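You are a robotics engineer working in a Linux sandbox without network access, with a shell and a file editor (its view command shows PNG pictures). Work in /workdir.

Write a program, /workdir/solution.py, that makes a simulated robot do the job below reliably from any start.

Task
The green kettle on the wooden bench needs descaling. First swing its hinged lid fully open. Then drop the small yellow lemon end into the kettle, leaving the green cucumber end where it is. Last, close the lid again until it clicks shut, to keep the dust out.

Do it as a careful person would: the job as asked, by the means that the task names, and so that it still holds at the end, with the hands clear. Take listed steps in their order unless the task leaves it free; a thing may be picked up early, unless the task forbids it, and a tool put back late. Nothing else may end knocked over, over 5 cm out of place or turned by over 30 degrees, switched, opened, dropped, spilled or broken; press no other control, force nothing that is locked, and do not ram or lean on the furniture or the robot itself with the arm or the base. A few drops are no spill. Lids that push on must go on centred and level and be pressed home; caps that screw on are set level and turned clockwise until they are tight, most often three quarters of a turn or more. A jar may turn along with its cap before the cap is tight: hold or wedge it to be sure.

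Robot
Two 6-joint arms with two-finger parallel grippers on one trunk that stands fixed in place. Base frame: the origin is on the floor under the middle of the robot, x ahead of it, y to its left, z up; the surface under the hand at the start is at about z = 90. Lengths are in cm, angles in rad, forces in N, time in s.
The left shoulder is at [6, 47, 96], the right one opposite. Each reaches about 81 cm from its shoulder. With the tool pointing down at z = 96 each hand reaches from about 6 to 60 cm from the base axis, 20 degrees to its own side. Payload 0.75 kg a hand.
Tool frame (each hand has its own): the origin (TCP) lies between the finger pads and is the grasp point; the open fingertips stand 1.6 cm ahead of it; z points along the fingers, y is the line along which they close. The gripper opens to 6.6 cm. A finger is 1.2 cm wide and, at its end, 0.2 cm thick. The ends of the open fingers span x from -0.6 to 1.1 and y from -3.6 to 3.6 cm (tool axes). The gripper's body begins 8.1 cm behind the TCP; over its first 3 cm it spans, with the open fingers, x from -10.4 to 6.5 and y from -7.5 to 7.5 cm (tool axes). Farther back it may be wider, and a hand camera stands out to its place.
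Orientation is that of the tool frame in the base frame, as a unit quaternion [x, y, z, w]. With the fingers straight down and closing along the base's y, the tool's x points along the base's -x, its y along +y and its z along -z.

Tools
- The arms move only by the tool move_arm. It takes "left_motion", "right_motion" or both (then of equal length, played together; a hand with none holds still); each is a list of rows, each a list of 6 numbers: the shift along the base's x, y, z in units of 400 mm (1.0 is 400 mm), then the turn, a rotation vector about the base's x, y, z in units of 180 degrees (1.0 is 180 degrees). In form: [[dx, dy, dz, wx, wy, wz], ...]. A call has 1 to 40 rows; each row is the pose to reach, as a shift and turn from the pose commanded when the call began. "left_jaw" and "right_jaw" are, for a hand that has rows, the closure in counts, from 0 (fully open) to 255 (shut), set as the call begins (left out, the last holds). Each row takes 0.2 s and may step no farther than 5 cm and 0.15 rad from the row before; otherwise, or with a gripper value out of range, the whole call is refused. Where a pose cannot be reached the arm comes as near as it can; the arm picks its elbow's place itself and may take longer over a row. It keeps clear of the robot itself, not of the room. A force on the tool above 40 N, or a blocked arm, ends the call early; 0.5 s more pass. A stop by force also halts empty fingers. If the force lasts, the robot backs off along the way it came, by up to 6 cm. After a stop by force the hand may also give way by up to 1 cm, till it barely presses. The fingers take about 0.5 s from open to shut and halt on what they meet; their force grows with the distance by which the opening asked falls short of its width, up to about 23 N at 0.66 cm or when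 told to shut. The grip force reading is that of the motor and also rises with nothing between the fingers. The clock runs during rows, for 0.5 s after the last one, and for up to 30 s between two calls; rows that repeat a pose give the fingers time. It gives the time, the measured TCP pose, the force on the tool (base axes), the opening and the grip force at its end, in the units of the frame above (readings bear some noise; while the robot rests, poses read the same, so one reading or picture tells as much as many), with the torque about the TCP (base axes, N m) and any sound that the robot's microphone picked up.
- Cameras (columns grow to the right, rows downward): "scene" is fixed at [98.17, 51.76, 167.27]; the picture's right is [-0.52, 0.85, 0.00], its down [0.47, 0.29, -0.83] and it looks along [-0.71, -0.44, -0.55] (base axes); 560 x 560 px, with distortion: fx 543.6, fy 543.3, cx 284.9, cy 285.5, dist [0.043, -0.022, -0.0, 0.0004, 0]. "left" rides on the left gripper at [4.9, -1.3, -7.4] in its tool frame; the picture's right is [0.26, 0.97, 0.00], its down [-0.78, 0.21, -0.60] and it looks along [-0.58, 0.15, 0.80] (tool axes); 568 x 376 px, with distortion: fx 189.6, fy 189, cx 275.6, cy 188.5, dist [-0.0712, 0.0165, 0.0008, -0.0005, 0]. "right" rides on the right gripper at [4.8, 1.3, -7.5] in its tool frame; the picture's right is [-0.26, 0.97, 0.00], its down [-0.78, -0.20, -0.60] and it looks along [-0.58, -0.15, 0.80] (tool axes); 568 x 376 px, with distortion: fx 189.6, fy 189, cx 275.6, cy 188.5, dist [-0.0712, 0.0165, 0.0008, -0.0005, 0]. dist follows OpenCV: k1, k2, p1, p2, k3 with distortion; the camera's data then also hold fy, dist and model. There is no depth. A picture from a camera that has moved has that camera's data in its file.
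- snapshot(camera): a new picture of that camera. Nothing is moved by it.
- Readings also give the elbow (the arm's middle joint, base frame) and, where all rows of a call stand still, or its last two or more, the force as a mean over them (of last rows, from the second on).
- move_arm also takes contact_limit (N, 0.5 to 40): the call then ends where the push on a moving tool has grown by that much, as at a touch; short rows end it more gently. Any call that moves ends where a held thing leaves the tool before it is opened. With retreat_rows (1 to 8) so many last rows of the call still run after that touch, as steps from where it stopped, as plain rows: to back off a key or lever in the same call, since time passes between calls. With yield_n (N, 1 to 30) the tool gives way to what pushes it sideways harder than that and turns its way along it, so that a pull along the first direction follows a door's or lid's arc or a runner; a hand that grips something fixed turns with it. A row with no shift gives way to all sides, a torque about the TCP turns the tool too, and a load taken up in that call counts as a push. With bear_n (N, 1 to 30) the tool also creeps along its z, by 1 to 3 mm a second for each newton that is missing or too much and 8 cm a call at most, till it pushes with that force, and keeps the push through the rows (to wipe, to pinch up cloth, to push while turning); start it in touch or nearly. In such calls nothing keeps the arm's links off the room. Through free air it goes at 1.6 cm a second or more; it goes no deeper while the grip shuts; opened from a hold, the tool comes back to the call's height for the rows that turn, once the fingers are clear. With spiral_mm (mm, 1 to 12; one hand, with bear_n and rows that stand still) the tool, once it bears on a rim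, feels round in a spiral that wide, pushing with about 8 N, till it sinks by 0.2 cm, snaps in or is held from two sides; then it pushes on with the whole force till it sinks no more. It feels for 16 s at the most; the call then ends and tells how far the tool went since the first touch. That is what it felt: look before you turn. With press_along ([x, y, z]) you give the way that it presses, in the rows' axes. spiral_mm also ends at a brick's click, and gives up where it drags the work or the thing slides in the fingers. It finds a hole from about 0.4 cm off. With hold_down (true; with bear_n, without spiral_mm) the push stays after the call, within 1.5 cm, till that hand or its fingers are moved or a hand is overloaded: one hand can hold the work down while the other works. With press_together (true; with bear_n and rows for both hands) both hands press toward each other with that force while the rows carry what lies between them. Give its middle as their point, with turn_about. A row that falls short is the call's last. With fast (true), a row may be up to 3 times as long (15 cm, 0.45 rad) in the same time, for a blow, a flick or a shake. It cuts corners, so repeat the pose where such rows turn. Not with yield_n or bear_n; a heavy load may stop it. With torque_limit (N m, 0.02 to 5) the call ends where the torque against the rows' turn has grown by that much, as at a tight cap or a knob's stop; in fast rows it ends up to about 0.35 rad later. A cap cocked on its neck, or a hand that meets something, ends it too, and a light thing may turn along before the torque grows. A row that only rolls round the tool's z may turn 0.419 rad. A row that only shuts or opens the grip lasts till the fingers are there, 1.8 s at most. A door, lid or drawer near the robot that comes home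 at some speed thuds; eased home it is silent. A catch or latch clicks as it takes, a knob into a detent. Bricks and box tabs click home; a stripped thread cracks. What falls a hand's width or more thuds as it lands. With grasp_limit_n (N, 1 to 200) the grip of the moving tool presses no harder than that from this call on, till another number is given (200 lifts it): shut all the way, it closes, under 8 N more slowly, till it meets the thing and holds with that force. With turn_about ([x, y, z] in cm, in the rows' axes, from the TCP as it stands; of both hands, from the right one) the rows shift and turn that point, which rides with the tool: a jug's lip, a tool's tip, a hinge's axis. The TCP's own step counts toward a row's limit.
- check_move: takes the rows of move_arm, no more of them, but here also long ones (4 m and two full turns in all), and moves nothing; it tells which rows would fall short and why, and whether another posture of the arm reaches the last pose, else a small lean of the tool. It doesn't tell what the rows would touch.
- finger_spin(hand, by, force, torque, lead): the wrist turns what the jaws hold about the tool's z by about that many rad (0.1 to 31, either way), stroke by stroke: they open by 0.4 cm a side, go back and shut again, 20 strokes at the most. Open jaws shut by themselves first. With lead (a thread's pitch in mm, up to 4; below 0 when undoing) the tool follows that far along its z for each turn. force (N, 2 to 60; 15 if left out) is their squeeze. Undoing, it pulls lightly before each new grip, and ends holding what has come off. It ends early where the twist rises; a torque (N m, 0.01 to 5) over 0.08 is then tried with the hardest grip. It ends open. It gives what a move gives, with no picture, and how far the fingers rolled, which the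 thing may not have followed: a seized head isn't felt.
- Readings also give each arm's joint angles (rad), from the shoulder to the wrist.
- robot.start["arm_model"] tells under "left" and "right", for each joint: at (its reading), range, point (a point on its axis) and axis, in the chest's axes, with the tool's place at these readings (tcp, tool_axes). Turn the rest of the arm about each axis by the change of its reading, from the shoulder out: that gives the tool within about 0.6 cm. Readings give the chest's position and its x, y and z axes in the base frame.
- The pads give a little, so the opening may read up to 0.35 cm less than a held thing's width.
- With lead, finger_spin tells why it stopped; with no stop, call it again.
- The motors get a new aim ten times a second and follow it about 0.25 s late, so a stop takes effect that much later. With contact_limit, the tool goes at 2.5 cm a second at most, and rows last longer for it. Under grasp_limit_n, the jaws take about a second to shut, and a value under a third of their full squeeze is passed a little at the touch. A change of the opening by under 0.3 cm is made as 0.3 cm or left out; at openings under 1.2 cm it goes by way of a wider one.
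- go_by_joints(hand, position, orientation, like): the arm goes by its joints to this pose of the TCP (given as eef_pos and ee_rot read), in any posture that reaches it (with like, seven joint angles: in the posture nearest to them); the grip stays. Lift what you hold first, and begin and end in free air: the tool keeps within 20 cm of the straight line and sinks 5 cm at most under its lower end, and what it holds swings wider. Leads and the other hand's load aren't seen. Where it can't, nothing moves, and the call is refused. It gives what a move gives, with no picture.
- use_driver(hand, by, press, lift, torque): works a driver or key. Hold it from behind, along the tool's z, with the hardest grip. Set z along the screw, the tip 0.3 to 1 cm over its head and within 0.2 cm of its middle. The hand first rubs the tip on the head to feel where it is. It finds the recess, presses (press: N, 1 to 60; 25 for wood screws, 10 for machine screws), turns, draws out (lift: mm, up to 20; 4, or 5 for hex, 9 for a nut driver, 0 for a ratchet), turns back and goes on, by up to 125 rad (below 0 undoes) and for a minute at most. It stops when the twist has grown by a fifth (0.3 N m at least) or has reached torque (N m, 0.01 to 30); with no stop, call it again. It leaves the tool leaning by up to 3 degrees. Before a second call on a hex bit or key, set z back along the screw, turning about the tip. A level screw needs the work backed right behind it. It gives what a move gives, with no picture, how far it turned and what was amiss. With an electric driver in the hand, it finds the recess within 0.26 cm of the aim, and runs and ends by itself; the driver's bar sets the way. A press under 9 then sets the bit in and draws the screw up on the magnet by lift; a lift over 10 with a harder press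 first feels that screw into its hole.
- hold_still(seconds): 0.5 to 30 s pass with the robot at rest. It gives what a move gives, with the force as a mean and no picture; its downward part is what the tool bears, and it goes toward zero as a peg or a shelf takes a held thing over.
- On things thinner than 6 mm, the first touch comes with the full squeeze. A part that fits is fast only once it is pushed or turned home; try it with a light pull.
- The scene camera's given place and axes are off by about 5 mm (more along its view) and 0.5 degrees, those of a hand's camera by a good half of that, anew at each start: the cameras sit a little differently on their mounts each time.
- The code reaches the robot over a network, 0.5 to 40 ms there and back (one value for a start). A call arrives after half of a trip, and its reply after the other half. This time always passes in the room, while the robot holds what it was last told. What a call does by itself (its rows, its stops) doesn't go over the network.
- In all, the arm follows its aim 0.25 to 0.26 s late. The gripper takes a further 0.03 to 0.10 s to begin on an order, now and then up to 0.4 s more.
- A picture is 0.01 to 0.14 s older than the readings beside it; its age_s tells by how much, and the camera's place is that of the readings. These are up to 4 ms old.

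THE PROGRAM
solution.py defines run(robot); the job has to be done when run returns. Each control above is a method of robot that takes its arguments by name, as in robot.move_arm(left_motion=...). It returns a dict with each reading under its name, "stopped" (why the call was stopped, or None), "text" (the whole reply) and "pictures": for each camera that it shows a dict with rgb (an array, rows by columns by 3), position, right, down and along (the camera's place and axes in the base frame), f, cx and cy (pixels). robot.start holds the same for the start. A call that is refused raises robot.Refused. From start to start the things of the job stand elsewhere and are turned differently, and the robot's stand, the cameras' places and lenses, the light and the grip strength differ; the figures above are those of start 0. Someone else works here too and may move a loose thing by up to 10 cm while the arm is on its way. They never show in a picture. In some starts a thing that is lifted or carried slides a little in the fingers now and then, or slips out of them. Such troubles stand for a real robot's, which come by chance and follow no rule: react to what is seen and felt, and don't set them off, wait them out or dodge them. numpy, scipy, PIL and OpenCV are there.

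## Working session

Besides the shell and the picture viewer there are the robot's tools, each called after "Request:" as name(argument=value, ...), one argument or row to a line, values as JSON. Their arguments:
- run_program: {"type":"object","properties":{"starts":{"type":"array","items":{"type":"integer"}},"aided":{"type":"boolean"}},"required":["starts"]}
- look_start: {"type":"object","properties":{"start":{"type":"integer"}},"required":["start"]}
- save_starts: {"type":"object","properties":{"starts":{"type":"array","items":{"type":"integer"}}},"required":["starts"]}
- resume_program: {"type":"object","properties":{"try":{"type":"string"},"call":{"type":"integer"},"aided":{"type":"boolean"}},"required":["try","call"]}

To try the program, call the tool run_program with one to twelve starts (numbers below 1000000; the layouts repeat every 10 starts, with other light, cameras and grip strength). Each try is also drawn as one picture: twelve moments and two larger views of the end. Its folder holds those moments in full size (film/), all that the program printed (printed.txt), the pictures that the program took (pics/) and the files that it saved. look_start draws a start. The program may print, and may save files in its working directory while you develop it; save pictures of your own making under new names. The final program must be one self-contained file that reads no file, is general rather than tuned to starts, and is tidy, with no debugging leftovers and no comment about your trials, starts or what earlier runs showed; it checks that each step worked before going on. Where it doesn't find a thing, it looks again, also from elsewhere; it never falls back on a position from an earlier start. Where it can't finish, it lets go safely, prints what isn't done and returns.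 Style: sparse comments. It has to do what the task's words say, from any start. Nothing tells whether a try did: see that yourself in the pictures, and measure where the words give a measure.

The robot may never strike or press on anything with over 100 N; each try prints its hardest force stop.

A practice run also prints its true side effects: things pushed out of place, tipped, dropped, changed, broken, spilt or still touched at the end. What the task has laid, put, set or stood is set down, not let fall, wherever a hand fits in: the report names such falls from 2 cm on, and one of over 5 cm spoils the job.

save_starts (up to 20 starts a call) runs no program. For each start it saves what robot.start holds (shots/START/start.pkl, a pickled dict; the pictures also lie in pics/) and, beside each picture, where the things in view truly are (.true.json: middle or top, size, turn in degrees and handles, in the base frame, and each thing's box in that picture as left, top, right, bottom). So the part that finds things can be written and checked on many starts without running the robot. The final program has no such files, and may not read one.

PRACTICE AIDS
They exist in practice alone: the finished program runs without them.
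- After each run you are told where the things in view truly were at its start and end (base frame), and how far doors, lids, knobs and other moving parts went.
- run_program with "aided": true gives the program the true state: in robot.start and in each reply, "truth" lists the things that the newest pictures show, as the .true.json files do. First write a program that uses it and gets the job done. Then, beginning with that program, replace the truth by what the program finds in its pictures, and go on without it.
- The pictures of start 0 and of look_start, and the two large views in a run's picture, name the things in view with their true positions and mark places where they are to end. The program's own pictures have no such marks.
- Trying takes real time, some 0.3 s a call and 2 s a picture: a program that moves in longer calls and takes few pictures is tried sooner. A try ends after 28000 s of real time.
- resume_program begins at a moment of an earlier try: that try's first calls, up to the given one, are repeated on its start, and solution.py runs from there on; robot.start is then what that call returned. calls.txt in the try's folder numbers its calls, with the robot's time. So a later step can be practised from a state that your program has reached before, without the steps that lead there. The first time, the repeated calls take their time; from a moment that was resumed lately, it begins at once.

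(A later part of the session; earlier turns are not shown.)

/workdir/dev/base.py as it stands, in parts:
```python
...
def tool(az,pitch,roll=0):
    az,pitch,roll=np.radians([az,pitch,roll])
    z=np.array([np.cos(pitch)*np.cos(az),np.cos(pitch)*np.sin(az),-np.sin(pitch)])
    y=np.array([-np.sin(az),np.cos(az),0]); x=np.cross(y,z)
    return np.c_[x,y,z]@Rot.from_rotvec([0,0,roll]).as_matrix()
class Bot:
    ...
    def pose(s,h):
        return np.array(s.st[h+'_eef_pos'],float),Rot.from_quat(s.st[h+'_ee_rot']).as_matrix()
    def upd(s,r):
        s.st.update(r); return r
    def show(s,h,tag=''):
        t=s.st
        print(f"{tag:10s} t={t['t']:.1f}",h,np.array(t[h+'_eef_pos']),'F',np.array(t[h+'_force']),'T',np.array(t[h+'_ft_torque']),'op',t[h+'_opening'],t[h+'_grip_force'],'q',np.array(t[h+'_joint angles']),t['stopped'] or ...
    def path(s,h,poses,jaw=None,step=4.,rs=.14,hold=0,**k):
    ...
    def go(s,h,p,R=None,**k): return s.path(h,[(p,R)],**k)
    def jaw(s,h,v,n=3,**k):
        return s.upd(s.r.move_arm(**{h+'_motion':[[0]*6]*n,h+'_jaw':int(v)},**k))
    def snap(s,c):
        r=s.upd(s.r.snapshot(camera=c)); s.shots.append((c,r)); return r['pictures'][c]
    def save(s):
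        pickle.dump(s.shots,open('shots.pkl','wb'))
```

Request:
run_program(
  starts=[0],
  aided=true,
)

```text
start 0: the program ran to its end; ended at 18 s after 22 calls; force stops 0; side effects: none; picture: runs/002_start0/film.png
truly, at the start (base frame, cm): kettle lid middle [46.6, -1.0, 109.9], turned to -0.0 degrees (shut 0.0, open 82.0); lemon end middle [46.9, 11.2, 90.9], turned -73.0 degrees; kettle middle [49.4, -1.0, 99.8], turned 0.0 degrees; coffee bean tin middle [39.0, 61.0, 95.0], turned -90.0 degrees; cucumber end middle [40.0, 35.2, 90.9], turned 90.0 degrees; kitchen scale tare button middle [56.4, 53.5, 91.9], slid to -0.0 (shut 0.0, open 0.2); pasta drying rack middle [37.0, -79.0, 105.0], turned 0.0 degrees; washed lettuce leaf middle [59.0, -44.8, 92.7], turned 1.0 degrees; washed lettuce leaf middle [59.0, -52.6, 92.7], turned 7.0 degrees; beech board middle [59.0, -45.0, 90.7], turned -90.0 degrees; washed lettuce leaf middle [59.0, -37.0, 92.7], turned -5.0 degrees; pasta dough piece middle [54.5, -25.5, 90.8], turned -95.0 degrees; orange half middle [63.0, 38.0, 93.0], turned 90.0 degrees; orange half middle [63.0, 30.0, 93.0], turned 90.0 degrees; kitchen scale middle [65.0, 59.0, 90.9], turned -90.0 degrees
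truly, at the end (base frame, cm): kettle lid middle [46.6, -1.0, 109.9], turned to -0.0 degrees (shut 0.0, open 82.0); lemon end middle [46.9, 11.2, 90.9], turned -73.0 degrees; kettle middle [49.4, -1.0, 99.8], turned 0.0 degrees; kettle switch middle [51.8, -10.7, 92.2], turned to -0.0 degrees (shut 0.0, open 14.0); pasta dough piece middle [54.5, -15.0, 90.8], turned -86.0 degrees; juice glass middle [59.0, 19.5, 94.8], turned -90.0 degrees; lid middle [73.0, 19.5, 110.3], turned -90.0 degrees; pasta dough piece middle [54.5, -25.5, 90.8], turned -95.0 degrees; patty press handle middle [76.9, 5.0, 103.7], turned to -0.0 degrees (shut 0.0, open 104.0); ground beef ball middle [67.2, -17.0, 92.8], turned -97.0 degrees; patty press middle [67.0, 5.0, 91.8], turned -90.0 degrees; soda bottle middle [73.0, 19.5, 100.4], turned -90.0 degrees; ground beef ball middle [69.6, -21.6, 92.9], turned -103.0 degrees; small plate middle [70.0, -18.0, 90.9], turned -90.0 degrees; orange half middle [63.0, 30.0, 93.0], turned 90.0 degrees; ground beef ball middle [72.6, -17.3, 92.5], turned -78.0 degrees
truly, parts that move: kettle lid turns from 0 (shut) to 82 (open) degrees: -0 at the start, -0 to -0 on the way, -0 at the end; kitchen scale tare button slides from 0 (shut) to 2 (open) mm: -0 at the start, -0 to -0 on the way, -0 at the end; kettle switch turns from 0 (shut) to 14 (open) degrees: -0 at the start, -0 to -0 on the way, -0 at the end; patty press handle turns from 0 (shut) to 104 (open) degrees: -0 at the start, -0 to -0 on the way, -0 at the end
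 position', 'chest axes', 'truth', 'pictures']) dict_keys([])
t: 2.5
left_eef_pos: [32.95, 15.05, 123.84]
left_ee_rot: [0.409, 0.848, -0.147, 0.303]
left_force: [-7.2, 8.5, -11.0]
left_ft_torque: [0.38, 0.23, 0.01]
left_opening: 6.59
left_grip_force: 0.0
left_joint angles: [0.857, -0.131, 0.0, 1.262, 0.03, 1.325, -0.042]
left_elbow: [7.31, 45.5, 126.51]
right_eef_pos: [30.06, -47.03, 115.78]
right_ee_rot: [-0.002, 1.0, -0.002, -0.003]
right_force: [0.0, -1.2, 1.2]
right_ft_torque: [0.07, 0.02, 0.06]
right_opening: 6.59
right_grip_force: 0.0
right_joint angles: [0.002, -0.335, 0.0, 1.585, -0.005, 1.901, -0.003]
right_elbow: [1.81, -46.98, 126.28]
left joints allow a turn about the tool's z of: [2.967, -2.967]
chest position: [0.02, -0.0, 96.0]
chest axes: [[1.0, 0.0, 0.0], [0.0, 1.0, 0.0], [0.0, 0.0, 1.0]]
v2         t=3.9 left [ 40.01   6.22 120.05] F [-9.8 10.5 -8.4] T [0.37 0.2  0.  ] op 6.59 0.1 q [ 0.86  0.1   0.    1.22  0.05  0.96 -0.07]  ["left joints allow a turn about the tool's z of: [2.967, -3.142]"]
v3         t=5.7 left [ 44.96  10.66 117.  ] F [-14.4   5.2  -6.6] T [ 0.12 -0.11  0.34] op 6.59 0.0 q [ 0.41  0.23  0.    1.41  1.32  1.15 -1.51]  ["left joints allow a turn about the tool's z of: [1.396, -4.538]"]
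v4         t=6.7 left [ 44.91   5.14 113.86] F [3.  0.  3.6] T [ 0.07  0.   -0.42] op 6.59 0.2 q [ 0.52  0.33  0.    1.42  1.49  1.04 -1.7 ]  ["left joints allow a turn about the tool's z of: [1.222, -4.712]"]
v5         t=10.6 left [ 45.33  10.99 120.58] F [ 2.9 -1.6 -5.2] T [-0.2  -0.07  0.25] op 6.59 0.2 q [0.41 0.24 0.   1.25 1.23 1.2  0.2 ]  ["left joints allow a turn about the tool's z of: [3.142, -2.793]"]
v6         t=13.4 left [ 45.06  11.05 120.47] F [16.5 -5.5  4.9] T [ 0.11  0.14 -0.35] op 6.59 0.0 q [0.41 0.22 0.   1.27 1.22 1.2  1.59]  ["left joints allow a turn about the tool's z of: [4.538, -1.396]"]
v7         t=14.4 left [ 44.17   5.51 117.87] F [2.3 0.8 5.4] T [ 0.14  0.06 -0.35] op 6.59 0.0 q [0.53 0.28 0.   1.31 1.29 1.04 1.5 ]  ["left joints allow a turn about the tool's z of: [4.538, -1.571]"]
r1         t=17.0 right [ 37.15 -15.37 119.75] F [-8.9 -8.2 -9.2] T [-0.28  0.23  0.05] op 6.59 0.0 q [ 0.66 -0.17  0.    1.54  0.35  0.99 -0.45]  ["right joints allow a turn about the tool's z of: [3.491, -2.618]"]
r2         t=18.2 right [ 41.75  -8.69 116.86] F [3.4 1.8 6. ] T [-0.14  0.08  0.35] op 6.59 0.1 q [ 0.61  0.    0.    1.65  1.12  0.66 -1.27]  ["right joints allow a turn about the tool's z of: [4.363, -1.745]"]
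```

```bash
cd /workdir; ls runs/002_start0 runs/002_start0/pics; head -c 1500 runs/002_start0/printed.txt; cat runs/002_start0/calls.txt | cut -c1-150 | head -8
cat > dev/mont.py <<'EOF'
import sys,glob
from PIL import Image, ImageDraw
def mont(files,cols=3,out='/tmp/m.png',scale=1.):
    ims=[Image.open(f).convert('RGB') for f in files]
    w=int(max(i.width for i in ims)*scale);h=int(max(i.height for i in ims)*scale)
    M=Image.new('RGB',(w*cols,h*((len(ims)+cols-1)//cols)))
    for k,(f,i) in enumerate(zip(files,ims)):
        i=i.resize((int(i.width*scale),int(i.height*scale)),Image.LANCZOS); ImageDraw.Draw(i).text((3,3),'/'.join(f.split('/')[-3::2]),fill=(255,0,255))
        M.paste(i,(w*(k%cols),h*(k//cols)))
    M.save(out)
if __name__=='__main__':
    mont(sys.argv[3:],int(sys.argv[1]),scale=float(sys.argv[2]))
EOF
python3 dev/mont.py 3 1 $(ls runs/002_start0/pics/*.png | grep -v scene | grep -v 000_)
```

```text
runs/002_start0:
calls.txt
film
film.png
pics
printed.txt
shots.pkl
solution.py

runs/002_start0/pics:
000_left.json
000_left.png
000_right.json
000_right.png
000_scene.json
000_scene.png
002_left.json
002_left.png
003_scene.json
003_scene.png
005_left.json
005_left.png
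007_left.json
007_left.png
008_scene.json
008_scene.png
010_left.json
010_left.png
013_left.json
013_left.png
016_left.json
016_left.png
018_left.json
018_left.png
019_scene.json
019_scene.png
021_right.json
021_right.png
023_right.json
023_right.png
['kettle lid', 'lemon end', 'kettle', 'coffee bean tin', 'cucumber end', 'kitchen scale tare button', 'pasta drying rack', 'washed lettuce leaf', 'beech board', 'pasta dough piece', 'orange half', 'kitchen scale']
v1         t=2.5 left [ 32.95  15.05 123.84] F [ -7.2   8.5 -11. ] T [0.38 0.23 0.01] op 6.59 0.0 q [ 0.86 -0.13  0.    1.26  0.03  1.32 -0.04]  ["left joints allow a turn about the tool's z of: [2.967, -2.967]"]
dict_keys(['stopped', 'text', 't', 'left_eef_pos', 'left_ee_rot', 'left_force', 'left_ft_torque', 'left_opening', 'left_grip_force', 'left_joint angles', 'left_elbow', 'right_eef_pos', 'right_ee_rot', 'right_force', 'right_ft_torque', 'right_opening', 'right_grip_force', 'right_joint angles', 'right_elbow', "left joints allow a turn about the tool's z of", 'chest position', 'chest axes', 'truth', 'pictures']) dict_keys([])
t: 2.5
left_eef_pos: [32.95, 15.05, 123.84]
left_ee_rot: [0.409, 0.848, -0.147, 0.303]
left_force: [-7.2, 8.5, -11.0]
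left_ft_torque: [0.38, 0.23, 0.01]
left_opening: 6.59
left_grip_force: 0.0
left_joint angles: [0.857, -0.131, 0.0, 1.262, 0.03, 1.325, -0.042]
left_elbow: [7.31, 45.5, 126.51]
right_eef_pos: [30.06, -47.03, 115.78]
right_ee_rot: [-0.002, 1.0, -0.002, -0.003]
right_force: [0.0, -1.2, 1.2]
right_ft_torque: [0.07, 0.02, 0.06]
right_opening: 6.59
right_grip_force: 0.0
right_joint angles: [0.002, -0.335, 0.0, 1.585, -0.005, 1.901, -0.003]
right_elbow: [1.81, -46.98, 126.28]
left joints allow a turn about the tool's z of: [2.9671 2.5 s move_arm
2 2.5 s snapshot
3 2.5 s snapshot
4 3.9 s move_arm
5 3.9 s snapshot
6 5.7 s move_arm
7 5.7 s snapshot
8 5.7 s snapshot
```

View /tmp/m.png

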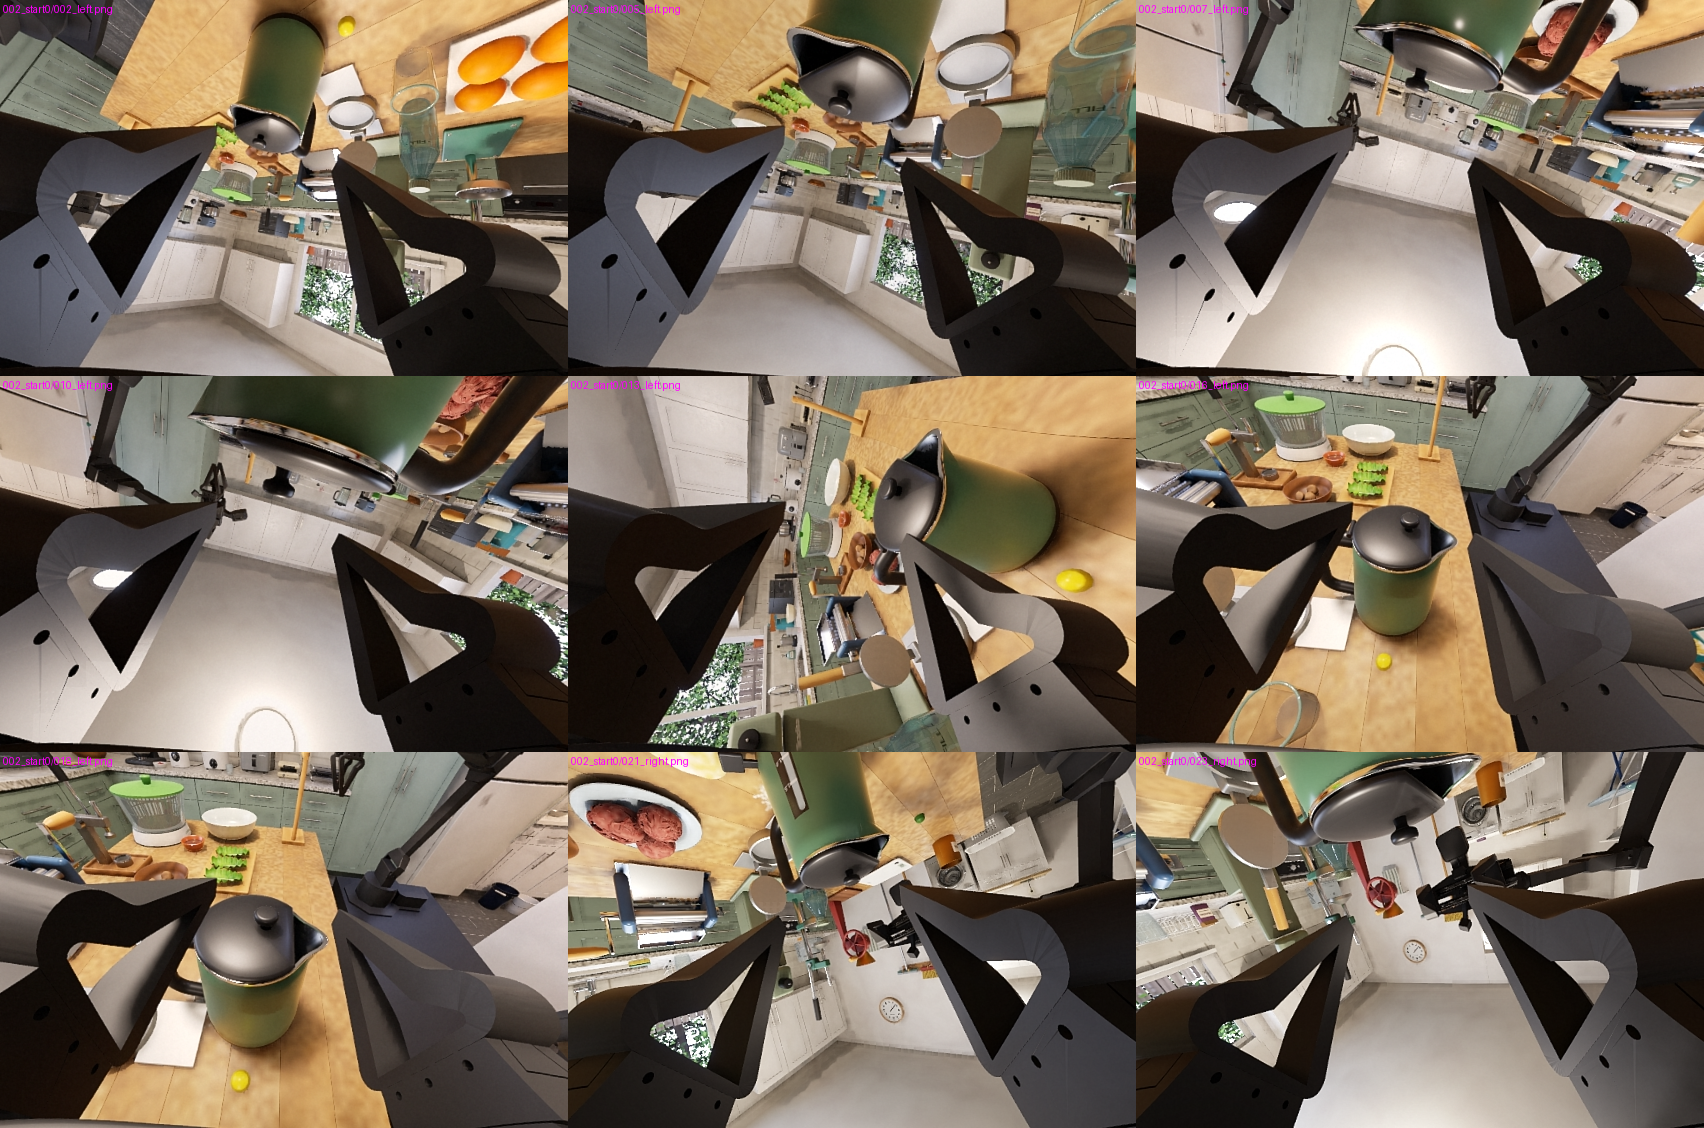

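```bash
cd /workdir; cat > dev/cam.py <<'EOF'
import numpy as np, cv2, json, pickle
from scipy.spatial.transform import Rotation as Rot
def load(path):
    p=json.load(open(path[:-4]+'.json')); p['rgb']=cv2.imread(path)[:,:,::-1].copy()
    for k in ('position','right','down','along','dist'): p[k]=np.array(p[k],float)
    return p
def proj(p,X):
    R=np.array([p['right'],p['down'],p['along']]); c=(np.asarray(X,float)-p['position'])@R.T
    x=c[...,0]/c[...,2]; y=c[...,1]/c[...,2]; k1,k2,p1,p2,k3=p['dist']; r=x*x+y*y; g=1+r*(k1+r*(k2+r*k3))
    return np.stack([p['f']*(x*g+2*p1*x*y+p2*(r+2*x*x))+p['cx'],p['fy']*(y*g+p1*(r+2*y*y)+2*p2*x*y)+p['cy']],-1)
def ray(p,uv):
    K=np.array([[p['f'],0,p['cx']],[0,p['fy'],p['cy']],[0,0,1]])
    n=cv2.undistortPoints(np.array(uv,float).reshape(-1,1,2),K,p['dist']).reshape(-1,2)
    d=n[:,:1]*p['right']+n[:,1:]*p['down']+p['along']; return d/np.linalg.norm(d,axis=1,keepdims=True)
def crop(p,c,half,scale,pts=(),grid=False,gamma=1.):
    x0,y0=int(c[0]-half[0]),int(c[1]-half[1])
    A=np.array([[scale,0,(-x0+.5)*scale-.5],[0,scale,(-y0+.5)*scale-.5]])
    im=cv2.warpAffine(p['rgb'],A,(2*half[0]*scale,2*half[1]*scale),flags=cv2.INTER_CUBIC)
    im=(255*(im/255.)**gamma).astype(np.uint8)
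    if grid:
        for x in range((x0//10+1)*10,x0+2*half[0],10):
            u=int((x-x0+.5)*scale); cv2.line(im,(u,0),(u,8),(255,0,255)); 
            if x%20==0: cv2.putText(im,str(x),(u-10,20),0,.35,(255,0,255))
        for y in range((y0//10+1)*10,y0+2*half[1],10):
            u=int((y-y0+.5)*scale); cv2.line(im,(0,u),(8,u),(255,0,255)); 
            if y%20==0: cv2.putText(im,str(y),(10,u+4),0,.35,(255,0,255))
    for P,col in pts:
        for q in np.asarray(P).reshape(-1,2):
            if np.all(np.abs(q)<5000): cv2.circle(im,(int((q[0]-x0+.5)*scale),int((q[1]-y0+.5)*scale)),1,col,-1)
    return im
def sheet(ims,cols,out='/tmp/m.png'):
    h=max(i.shape[0] for i in ims); w=max(i.shape[1] for i in ims)
    M=np.zeros((h*((len(ims)+cols-1)//cols),w*cols,3),np.uint8)
    for k,i in enumerate(ims): M[h*(k//cols):h*(k//cols)+i.shape[0],w*(k%cols):w*(k%cols)+i.shape[1]]=i
    cv2.imwrite(out,M[:,:,::-1])
EOF
cd dev; python3 -c "
from cam import *
a=np.linspace(0,2*np.pi,60)
def circ(cx,r,z): return np.c_[cx+r*np.cos(a),-1+r*np.sin(a),z+0*a]
ims=[]
for n,c,h,s in (('010_left',(310,60),(130,75),3),('018_left',(260,190),(78,45),5),('005_left',(290,75),(97,56),4),('023_right',(260,55),(97,56),4)):
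    p=load(f'../runs/002_start0/pics/{n}.png')
    ims.append(crop(p,c,h,s,[(proj(p,circ(46.6,5.8,109.9)),(255,0,0)),(proj(p,circ(45,1,112.2)),(0,255,255))],True,.7))
sheet(ims,2)
"
```

```text
(no output)
```

View /tmp/m.png

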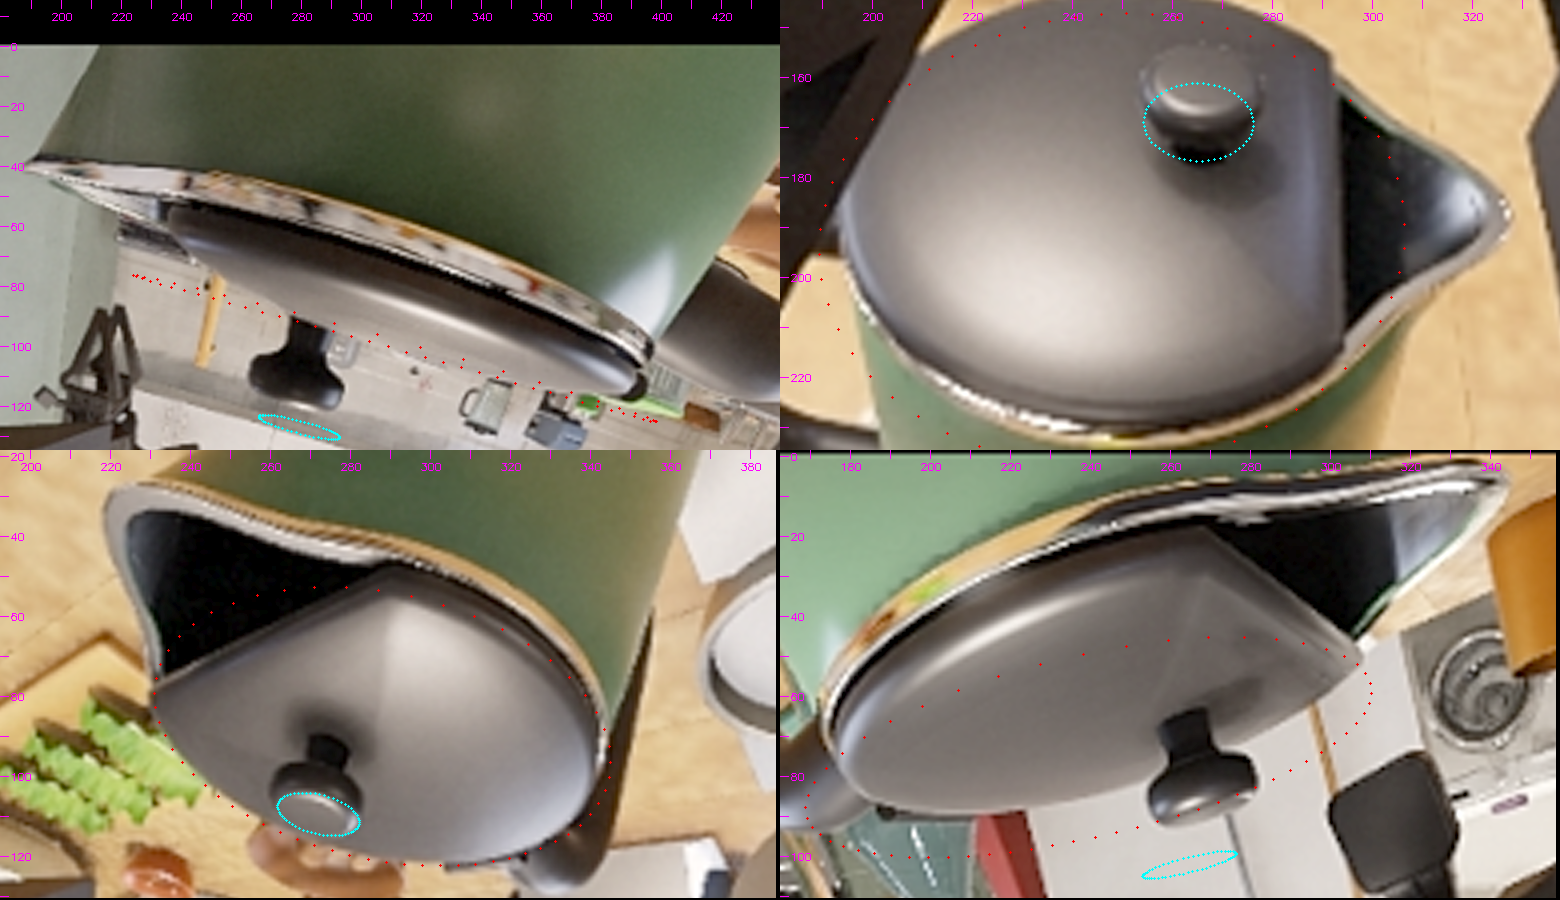

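```bash
cd /workdir/dev; python3 -c "
from cam import *
S=pickle.load(open('../runs/002_start0/shots.pkl','rb'))
for c,r in S[8:9]+S[0:1]:
    p=r['pictures'][c]
    print(c,{k:v for k,v in p.items() if k!='rgb'}, r[c+'_eef_pos'])
    for t in r['truth']: print('  ',t['name'],t['centre'],t.get('size'),t.get('box'),proj(p,t['centre']).round(1))
"
```

```text
Traceback (most recent call last):
  File "<string>", line 6, in <module>
    print(c,{k:v for k,v in p.items() if k!='rgb'}, r[c+'_eef_pos'])
                                                    ~^^^^^^^^^^^^^^
KeyError: 'left_eef_pos'
```

```bash
cd /workdir/dev; python3 -c "
from cam import *
S=pickle.load(open('../runs/002_start0/shots.pkl','rb'))
for c,r in S[7:8]:
    p=r['pictures'][c]; print(r.keys(), r['text'])
    print(c,{k:v for k,v in p.items() if k!='rgb'})
    for t in r['truth']: print('  ',t['name'],t['centre'],t.get('size'),t.get('box'),proj(p,t['centre']).round(1))
"
```

```text
dict_keys(['stopped', 'text', 'taken', 'truth', 'pictures']) taken
left {'position': array([ 45.39,  16.6 , 127.46]), 'right': array([-0.9971, -0.0286,  0.0716]), 'down': array([-0.0657,  0.8016, -0.5942]), 'along': array([-0.0404, -0.5971, -0.8012]), 'f': 189.6, 'cx': 275.6, 'cy': 188.5, 'fy': 189.0, 'dist': array([-0.0712,  0.0165,  0.0008, -0.0005,  0.    ]), 'model': 'radial', 'age_s': 0.09}
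   kettle lid [46.6, -1.0, 109.9] None None [260.5 159.6]
   lemon end [46.9, 11.2, 90.9] [3.0, 3.0, 1.8] None [252.8 287.4]
   kettle [49.4, -1.0, 99.8] [21.9, 15.6, 19.6] None [243.7 200.5]
   lid [73.0, 19.5, 110.3] [3.8, 3.8, 1.6] None [-469.4  465.1]
   juice glass [59.0, 19.5, 94.8] [7.2, 6.8, 9.5] None [156.1 343.7]
   kettle switch [51.8, -10.7, 92.2] None None [240.9 182.7]
   patty press handle [76.9, 5.0, 103.7] None None [ 42.  208.3]
   soda bottle [73.0, 19.5, 100.4] [7.6, 7.6, 20.8] None [ -6.  346.4]
   pasta drying rack [37.0, -79.0, 105.0] [10.0, 18.0, 30.0] None [298.4  38.2]
   washed lettuce leaf [59.0, -44.8, 92.7] [11.5, 7.3, 2.6] None [233.9 103.1]
   washed lettuce leaf [59.0, -52.6, 92.7] [11.5, 7.2, 2.5] None [237.5  92.3]
   orange half [63.0, 30.0, 93.0] [7.4, 7.4, 3.6] None [ 77.4 479.5]
   beech board [59.0, -45.0, 90.7] [26.0, 16.0, 1.4] None [234.6 108.1]
   washed lettuce leaf [59.0, -37.0, 92.7] [11.5, 7.3, 2.6] None [229.8 115.7]
   patty press [67.0, 5.0, 91.8] [12.4, 26.0, 3.6] None [149.8 243.8]
   cucumber end [40.0, 35.2, 90.9] [3.0, 3.0, 1.8] None [297.8 563.5]
```

```bash
cd /workdir; sed -i "s/if not l.startswith(('left_','right_','chest','t:'))/if not l.startswith(('left','right','chest','t:'))/" dev/base.py; cat dev/base.py > solution.py; cat >> solution.py <<'EOF'
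def lid(b):
    b.snap('scene')
    return [(t['name'],t.get('now'),t['centre']) for t in b.st['truth'] if t['name'] in('kettle lid','kettle')]
def run(robot):
    b=Bot(robot)
    T={t['name']:t for t in robot.start['truth']}
    k=np.array(T['kettle lid']['handles'][0]); pv=np.array(T['kettle lid']['pivot'])
    b.go('right',k+[-8,-16,12],tool(65,50))
    h='left'
    b.go(h,k+[0,14,9],tool(-90,12))
    b.path(h,[(k+[0,14,9],tool(-90,12,-90)),(k+[0,12,6],tool(-90,12,-180))]); b.show(h,'v6'); b.snap(h)
    R0=tool(-90,12,-180)
    for d in ([0,5,2.5],[0,0,1.5],[0,0,1.5]):
        b.go(h,k+d,R0,step=2); b.show(h,'app'); b.snap(h)
    b.go(h,k+[0,0,.3],R0,step=1); b.show(h,'at'); b.snap(h); b.snap('right')
    b.jaw(h,255); b.show(h,'shut'); b.snap(h); b.snap('right')
    p0,R0=b.pose(h); pc,Rc=p0,R0
    for a in (4,8,12,16,20,30,40):
        r=Rot.from_rotvec([0,np.radians(a),0]).as_matrix()
        p,R=pv+r@(p0-pv),r@R0
        m=[list(map(float,np.r_[(p-pc)/40*f,Rot.from_matrix(R@Rc.T).as_rotvec()/np.pi*f])) for f in (.5,1)]
        b.upd(robot.move_arm(left_motion=m)); pc,Rc=p,R
        b.show(h,f'a{a}'); print(p,lid(b))
    b.snap(h); b.snap('right')
    b.jaw(h,0); b.show(h,'open'); print(lid(b))
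    p,R=b.pose(h)
    b.go(h,p-6*R[:,2]); b.show(h,'back'); print(lid(b)); b.snap(h)
    robot.hold_still(seconds=10); print(lid(b))
    b.save()
EOF
```

```text
(no output)
```

Request:
run_program(
  starts=[0],
  aided=true,
)

```text
start 0: the program ran to its end; ended at 38 s after 39 calls; force stops 0; side effects: none; picture: runs/003_start0/film.png
truly, at the start (base frame, cm): kettle lid middle [46.6, -1.0, 109.9], turned to -0.0 degrees (shut 0.0, open 82.0); lemon end middle [46.9, 11.2, 90.9], turned -73.0 degrees; kettle middle [49.4, -1.0, 99.8], turned 0.0 degrees; coffee bean tin middle [39.0, 61.0, 95.0], turned -90.0 degrees; cucumber end middle [40.0, 35.2, 90.9], turned 90.0 degrees; kitchen scale tare button middle [56.4, 53.5, 91.9], slid to -0.0 (shut 0.0, open 0.2); pasta drying rack middle [37.0, -79.0, 105.0], turned 0.0 degrees; washed lettuce leaf middle [59.0, -44.8, 92.7], turned 1.0 degrees; washed lettuce leaf middle [59.0, -52.6, 92.7], turned 7.0 degrees; beech board middle [59.0, -45.0, 90.7], turned -90.0 degrees; washed lettuce leaf middle [59.0, -37.0, 92.7], turned -5.0 degrees; pasta dough piece middle [54.5, -25.5, 90.8], turned -95.0 degrees; orange half middle [63.0, 38.0, 93.0], turned 90.0 degrees; orange half middle [63.0, 30.0, 93.0], turned 90.0 degrees; kitchen scale middle [65.0, 59.0, 90.9], turned -90.0 degrees
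truly, at the end (base frame, cm): kettle lid middle [46.6, -1.0, 109.9], turned to -0.0 degrees (shut 0.0, open 82.0); lemon end middle [46.9, 11.2, 90.9], turned -73.0 degrees; kettle middle [49.4, -1.0, 99.8], turned 0.0 degrees; lid middle [73.0, 19.5, 110.3], turned -90.0 degrees; kettle switch middle [51.8, -10.7, 92.2], turned to 0.0 degrees (shut 0.0, open 14.0); juice glass middle [59.0, 19.5, 94.8], turned -90.0 degrees; patty press handle middle [76.9, 5.0, 103.7], turned to -0.0 degrees (shut 0.0, open 104.0); patty press middle [67.0, 5.0, 91.8], turned -90.0 degrees; pasta dough piece middle [54.5, -15.0, 90.8], turned -86.0 degrees; soda bottle middle [73.0, 19.5, 100.4], turned -90.0 degrees; ground beef ball middle [67.2, -17.0, 92.8], turned -97.0 degrees; orange half middle [63.0, 30.0, 93.0], turned 90.0 degrees; pasta dough piece middle [54.5, -25.5, 90.8], turned -95.0 degrees; ground beef ball middle [72.6, -17.3, 92.5], turned -78.0 degrees; small plate middle [70.0, -18.0, 90.9], turned -90.0 degrees; ground beef ball middle [69.6, -21.6, 92.9], turned -103.0 degrees
truly, parts that move: kettle lid turns from 0 (shut) to 82 (open) degrees: -0 at the start, -0 to -0 on the way, -0 at the end; kitchen scale tare button slides from 0 (shut) to 2 (open) mm: -0 at the start, -0 to -0 on the way, -0 at the end; kettle switch turns from 0 (shut) to 14 (open) degrees: -0 at the start, -0 to -0 on the way, 0 at the end; patty press handle turns from 0 (shut) to 104 (open) degrees: -0 at the start, -0 to -0 on the way, -0 at the end
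.93 1.58]  []
a4         t=18.5 left [ 45.01  -1.22 112.86] F [-17.8  12.5  -5.4] T [-0.14 -0.18  0.55] op 1.89 23.4 q [0.63 0.47 0.   1.2  1.37 0.95 1.67]  []
[ 45.15  -1.23 113.28] [('kettle lid', 0.0, [46.7, -1.1, 109.9]), ('kettle', None, [49.4, -1.1, 99.8])]
a8         t=19.5 left [ 45.4   -1.3  113.03] F [-20.   13.2  -7. ] T [-0.14 -0.17  0.49] op 1.86 22.9 q [0.62 0.49 0.   1.16 1.36 0.97 1.76]  []
[ 45.4   -1.23 113.78] [('kettle lid', 0.0, [47.0, -1.1, 110.0]), ('kettle', None, [49.6, -1.1, 99.9])]
a12        t=20.9 left [ 45.68  -1.27 114.06] F [ 1.2  0.7 -0.5] T [-0.08  0.11 -0.15] op 0.0 17.9 q [0.62 0.5  0.   1.11 1.35 0.99 1.87] stopped in row 2 (left hand): the held thing left the tool; the commanded pose is now the measured one ['stopped in row 2 (left hand): the held thing left the tool; the commanded pose is now the measured one']
[ 45.69  -1.23 114.26] [('kettle lid', -0.0, [46.6, -1.0, 109.9]), ('kettle', None, [49.4, -1.0, 99.8])]
a16        t=21.9 left [ 45.75  -1.19 115.04] F [-17.2  10.3  -6.3] T [-0.17 -0.04  0.39] op 0.0 18.4 q [0.61 0.5  0.   1.08 1.34 1.01 1.96]  []
[ 46.01  -1.23 114.72] [('kettle lid', -0.0, [46.6, -1.0, 109.9]), ('kettle', None, [49.4, -1.0, 99.8])]
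a20        t=22.9 left [ 46.06  -1.25 115.56] F [-17.8  11.   -5.9] T [-0.19 -0.02  0.42] op 0.0 17.9 q [0.61 0.53 0.   1.03 1.32 1.03 2.06]  []
[ 46.36  -1.23 115.15] [('kettle lid', -0.0, [46.6, -1.0, 109.9]), ('kettle', None, [49.4, -1.0, 99.8])]
a30        t=23.9 left [ 47.14  -1.29 116.37] F [-19.3  11.8  -7. ] T [-0.19 -0.02  0.37] op 0.0 18.2 q [0.59 0.59 0.   0.9  1.32 1.09 2.28]  []
[ 47.37  -1.23 116.12] [('kettle lid', -0.0, [46.6, -1.0, 109.9]), ('kettle', None, [49.4, -1.0, 99.8])]
a40        t=24.9 left [ 48.29  -1.32 117.03] F [-22.4  12.6  -7.6] T [-0.08 -0.09  0.39] op 0.0 17.2 q [0.57 0.67 0.   0.74 1.31 1.15 2.52]  []
[ 48.52  -1.23 116.9 ] [('kettle lid', -0.0, [46.6, -1.0, 109.9]), ('kettle', None, [49.4, -1.0, 99.8])]
open       t=26.6 left [ 48.34  -1.33 117.06] F [-1.7  0.1  1.7] T [ 0.02 -0.04  0.13] op 6.56 0.0 q [0.57 0.68 0.   0.72 1.31 1.16 2.53]  []
[('kettle lid', -0.0, [46.6, -1.0, 109.9]), ('kettle', None, [49.4, -1.0, 99.8])]
back       t=27.6 left [ 49.9    4.24 116.35] F [ 22.2 -12.7   5.8] T [ 0.11 -0.11  0.43] op 6.56 0.0 q [0.47 0.6  0.   0.89 1.36 1.24 2.45]  []
[('kettle lid', -0.0, [46.6, -1.0, 109.9]), ('kettle', None, [49.4, -1.0, 99.8])]
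[('kettle lid', -0.0, [46.6, -1.0, 109.9]), ('kettle', None, [49.4, -1.0, 99.8])]
```

```bash
cd /workdir; head -8 runs/003_start0/printed.txt; ls runs/003_start0/pics/*.png | xargs -n1 basename | tr '\n' ' '; cd dev; python3 -c "
from cam import *
import glob
F=sorted(glob.glob('../runs/003_start0/pics/*_left.png'))[3:7]+sorted(glob.glob('../runs/003_start0/pics/*_right.png'))[1:3]
ims=[]
for f in F:
    p=load(f)
    if 'left' in f: ims.append(crop(p,(280,185),(90,70),3,[],True,.7))
    else: ims.append(crop(p,proj(p,[45,0,112]),(54,42),5,[],True,.7))
sheet(ims,3)
"
```

```text
v6         t=11.4 left [ 44.76  10.74 118.82] F [1.7 1.3 5.8] T [-0.11  0.11 -0.43] op 6.59 0.0 q [0.41 0.21 0.   1.38 1.32 1.16 1.63]  []
app        t=12.9 left [ 44.87   4.02 114.03] F [-10.    7.3  -1.9] T [ 0.09  0.07 -0.46] op 6.59 0.2 q [0.54 0.34 0.   1.35 1.39 1.02 1.57]  []
app        t=14.1 left [ 44.96  -0.81 113.5 ] F [-14.   12.3  -4.3] T [-0.09  0.15 -0.41] op 6.59 0.0 q [0.63 0.45 0.   1.22 1.39 0.94 1.6 ]  []
app        t=14.9 left [ 45.06  -1.11 113.72] F [-14.5  10.8  -3.8] T [-0.12  0.12 -0.35] op 6.59 0.1 q [0.63 0.45 0.   1.2  1.38 0.94 1.62]  []
at         t=15.9 left [ 45.14  -1.06 112.74] F [ 4.7 -1.6  4.9] T [ 0.15  0.07 -0.41] op 6.59 0.1 q [0.63 0.46 0.   1.23 1.39 0.93 1.58]  []
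shut       t=17.5 left [ 44.93  -1.23 112.77] F [-0.3 -0.3  4.9] T [ 0.19 -0.09  0.34] op 1.92 23.0 q [0.64 0.46 0.   1.23 1.4  0.93 1.58]  []
a4         t=18.5 left [ 45.01  -1.22 112.86] F [-17.8  12.5  -5.4] T [-0.14 -0.18  0.55] op 1.89 23.4 q [0.63 0.47 0.   1.2  1.37 0.95 1.67]  []
[ 45.15  -1.23 113.28] [('kettle lid', 0.0, [46.7, -1.1, 109.9]), ('kettle', None, [49.4, -1.1, 99.8])]
000_left.png 000_right.png 000_scene.png 006_left.png 008_left.png 010_left.png 012_left.png 014_left.png 015_right.png 018_left.png 019_right.png 021_scene.png 023_scene.png 025_scene.png 027_scene.png 029_scene.png 031_scene.png 033_scene.png 034_left.png 035_right.png 037_scene.png 039_scene.png 040_left.png 043_scene.png 
```

View /tmp/m.png

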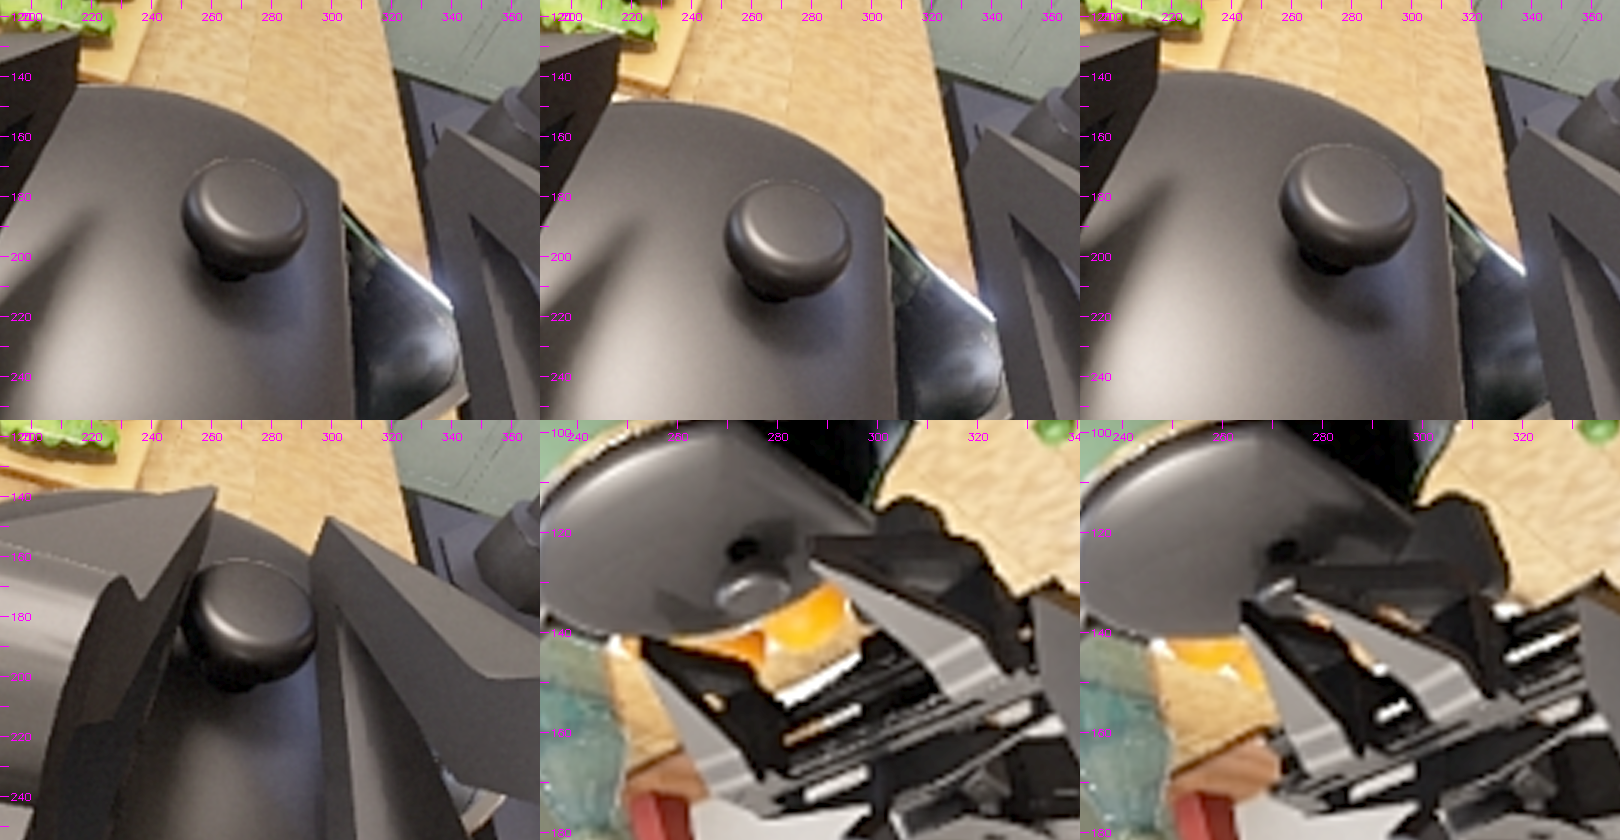

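```bash
cd /workdir; cat dev/base.py > solution.py; cat >> solution.py <<'EOF'
def lid(b):
    b.snap('scene')
    return [(t['name'],t.get('now'),t['centre']) for t in b.st['truth'] if t['name'] in('kettle lid','kettle')]
def run(robot):
    b=Bot(robot)
    k=np.array([45,-1,112.2]); pv=np.array([52.4,-1,109.9])
    h='left'
    p,R=b.pose(h)
    b.go(h,p+[0,0,-.9],R,step=1); b.show(h,'at'); b.snap(h); b.snap('right')
    b.jaw(h,255); b.show(h,'shut'); b.snap(h); b.snap('right')
    p0,R0=b.pose(h); pc,Rc=p0,R0
    for a in (3,6,9,12,15,18,22,30,40):
        r=Rot.from_rotvec([0,np.radians(a),0]).as_matrix()
        r2=Rot.from_rotvec([0,np.radians(max(0,a-6)),0]).as_matrix()
        p,R=pv+r2@(p0-pv)+[0,0,min(a,6)*.12],r2@R0
        m=[list(map(float,np.r_[(p-pc)/40*f,Rot.from_matrix(R@Rc.T).as_rotvec()/np.pi*f])) for f in (.5,1)]
        b.upd(robot.move_arm(left_motion=m)); pc,Rc=p,R
        b.show(h,f'a{a}'); print(p,lid(b))
    b.snap(h); b.snap('right')
    b.jaw(h,0); b.show(h,'open'); print(lid(b))
    p,R=b.pose(h)
    b.go(h,p-6*R[:,2]); b.show(h,'back'); print(lid(b)); b.snap(h)
    robot.hold_still(seconds=10); print(lid(b))
    b.save()
EOF
cat runs/003_start0/calls.txt | head -16 | tr '\n' ';'
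```

```text
1 2.5 s move_arm;2 6.1 s move_arm;3 11.4 s move_arm;4 11.5 s snapshot;5 12.9 s move_arm;6 12.9 s snapshot;7 14.1 s move_arm;8 14.1 s snapshot;9 14.9 s move_arm;10 14.9 s snapshot;11 15.9 s move_arm;12 15.9 s snapshot;13 15.9 s snapshot;14 17.5 s move_arm;15 17.5 s snapshot;16 17.6 s snapshot;
```

Request:
resume_program(
  try="003_start0",
  call=13,
  aided=true,
)

```text
start 0: the program ran to its end; ended at 41 s after 33 calls; force stops 0; side effects: none; picture: runs/004_start0/film.png
truly, at the start (base frame, cm): kettle lid middle [46.6, -1.0, 109.9], turned to -0.0 degrees (shut 0.0, open 82.0); lemon end middle [46.9, 11.2, 90.9], turned -73.0 degrees; kettle middle [49.4, -1.0, 99.8], turned 0.0 degrees; coffee bean tin middle [39.0, 61.0, 95.0], turned -90.0 degrees; cucumber end middle [40.0, 35.2, 90.9], turned 90.0 degrees; kitchen scale tare button middle [56.4, 53.5, 91.9], slid to -0.0 (shut 0.0, open 0.2); pasta drying rack middle [37.0, -79.0, 105.0], turned 0.0 degrees; washed lettuce leaf middle [59.0, -44.8, 92.7], turned 1.0 degrees; washed lettuce leaf middle [59.0, -52.6, 92.7], turned 7.0 degrees; beech board middle [59.0, -45.0, 90.7], turned -90.0 degrees; washed lettuce leaf middle [59.0, -37.0, 92.7], turned -5.0 degrees; pasta dough piece middle [54.5, -25.5, 90.8], turned -95.0 degrees; orange half middle [63.0, 38.0, 93.0], turned 90.0 degrees; orange half middle [63.0, 30.0, 93.0], turned 90.0 degrees; kitchen scale middle [65.0, 59.0, 90.9], turned -90.0 degrees
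truly, at the end (base frame, cm): kettle lid middle [46.4, -3.1, 109.9], turned to -0.0 degrees (shut 0.0, open 82.0); lemon end middle [46.9, 11.2, 90.9], turned -73.0 degrees; kettle middle [49.1, -2.8, 99.8], turned 7.0 degrees; lid middle [73.0, 19.5, 110.3], turned -90.0 degrees; juice glass middle [59.0, 19.5, 94.8], turned -90.0 degrees; kettle switch middle [52.7, -12.1, 92.2], turned to 0.0 degrees (shut 0.0, open 14.0); patty press handle middle [76.9, 5.0, 103.7], turned to -0.0 degrees (shut 0.0, open 104.0); patty press middle [67.0, 5.0, 91.8], turned -90.0 degrees; pasta dough piece middle [54.5, -15.0, 90.8], turned -86.0 degrees; soda bottle middle [73.0, 19.5, 100.4], turned -90.0 degrees; ground beef ball middle [67.2, -17.0, 92.8], turned -97.0 degrees; orange half middle [63.0, 30.0, 93.0], turned 90.0 degrees; pasta dough piece middle [54.5, -25.5, 90.8], turned -95.0 degrees; ground beef ball middle [72.6, -17.3, 92.5], turned -78.0 degrees; small plate middle [70.0, -18.0, 90.9], turned -90.0 degrees; ground beef ball middle [69.6, -21.6, 92.9], turned -103.0 degrees
truly, parts that move: kettle lid turns from 0 (shut) to 82 (open) degrees: -0 at the start, -0 to 0.1 on the way, -0 at the end; kitchen scale tare button slides from 0 (shut) to 2 (open) mm: -0 at the start, -0 to -0 on the way, -0 at the end; kettle switch turns from 0 (shut) to 14 (open) degrees: -0 at the start, -0 to -0 on the way, 0 at the end; patty press handle turns from 0 (shut) to 104 (open) degrees: -0 at the start, -0 to -0 on the way, -0 at the end
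12.08] F [-17.9  12.4  -6.1] T [-0.19 -0.14  0.44] op 2.08 23.0 q [0.64 0.46 0.   1.24 1.39 0.93 1.57]  []
[ 44.79  -1.19 112.75] [('kettle lid', 0.0, [46.7, -1.0, 109.9]), ('kettle', None, [49.4, -1.1, 99.8])]
a9         t=21.3 left [ 45.02  -1.28 112.13] F [-17.4  11.7  -7.1] T [-0.15 -0.26  0.45] op 2.05 22.4 q [0.63 0.47 0.   1.22 1.38 0.93 1.63]  []
[ 44.91  -1.19 113.15] [('kettle lid', 0.1, [46.8, -1.1, 110.0]), ('kettle', None, [49.5, -1.1, 99.8])]
a12        t=22.3 left [ 45.31  -1.33 112.25] F [-19.1  11.9  -9.1] T [-0.16 -0.24  0.42] op 2.05 22.7 q [0.63 0.48 0.   1.19 1.36 0.96 1.71]  []
[ 45.05  -1.19 113.53] [('kettle lid', 0.1, [47.1, -1.1, 110.0]), ('kettle', None, [49.6, -1.1, 99.9])]
a15        t=23.3 left [ 45.53  -1.3  112.37] F [-19.6  12.5  -8.8] T [ 0.07 -0.35  0.43] op 2.02 23.0 q [0.62 0.49 0.   1.17 1.35 0.97 1.77]  []
[ 45.22  -1.19 113.91] [('kettle lid', 0.1, [47.2, -1.1, 110.1]), ('kettle', None, [49.7, -1.1, 99.9])]
a18        t=24.2 left [ 45.98  -1.15 112.53] F [-19.2  14.  -11. ] T [ 0.1  -0.32  0.51] op 2.02 22.9 q [0.61 0.51 0.   1.13 1.33 0.99 1.84]  []
[ 45.4   -1.19 114.29] [('kettle lid', 0.1, [47.6, -0.9, 110.2]), ('kettle', None, [49.9, -1.0, 100.0])]
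a22        t=25.3 left [ 46.51  -1.03 112.75] F [-19.9  14.3 -13. ] T [ 0.06 -0.39  0.42] op 2.0 23.5 q [0.61 0.53 0.   1.09 1.32 1.01 1.93]  []
[ 45.67  -1.19 114.77] [('kettle lid', 0.1, [48.1, -0.8, 110.4]), ('kettle', None, [50.1, -1.0, 100.1])]
a30        t=26.3 left [ 47.27  -1.07 113.16] F [-23.   16.7 -14.8] T [ 0.25 -0.33  0.46] op 1.97 22.2 q [0.59 0.58 0.   0.99 1.3  1.07 2.13]  []
[ 46.31  -1.19 115.66] [('kettle lid', 0.1, [48.7, -0.8, 110.6]), ('kettle', None, [50.4, -1.2, 100.2])]
a40        t=27.3 left [ 48.2   -1.29 113.55] F [-26.3  15.9 -18.8] T [ 0.17 -0.2   0.44] op 1.89 22.9 q [0.58 0.65 0.   0.86 1.29 1.12 2.37]  []
[ 47.28  -1.19 116.64] [('kettle lid', 0.1, [49.3, -1.1, 110.8]), ('kettle', None, [50.5, -1.6, 100.4])]
open       t=29.0 left [ 48.03  -1.39 115.07] F [-11.    5.7  -6. ] T [ 0.03 -0.2   0.41] op 6.59 0.0 q [0.58 0.65 0.   0.83 1.31 1.13 2.38]  []
[('kettle lid', -0.0, [46.4, -3.1, 109.9]), ('kettle', None, [49.1, -2.8, 99.8])]
back       t=30.0 left [ 49.15   4.12 115.59] F [ 22.  -11.8   3.4] T [ 0.04 -0.15  0.43] op 6.59 0.0 q [0.48 0.56 0.   0.96 1.35 1.22 2.32]  []
[('kettle lid', -0.0, [46.4, -3.1, 109.9]), ('kettle', None, [49.1, -2.8, 99.8])]
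[('kettle lid', -0.0, [46.4, -3.1, 109.9]), ('kettle', None, [49.1, -2.8, 99.8])]
```

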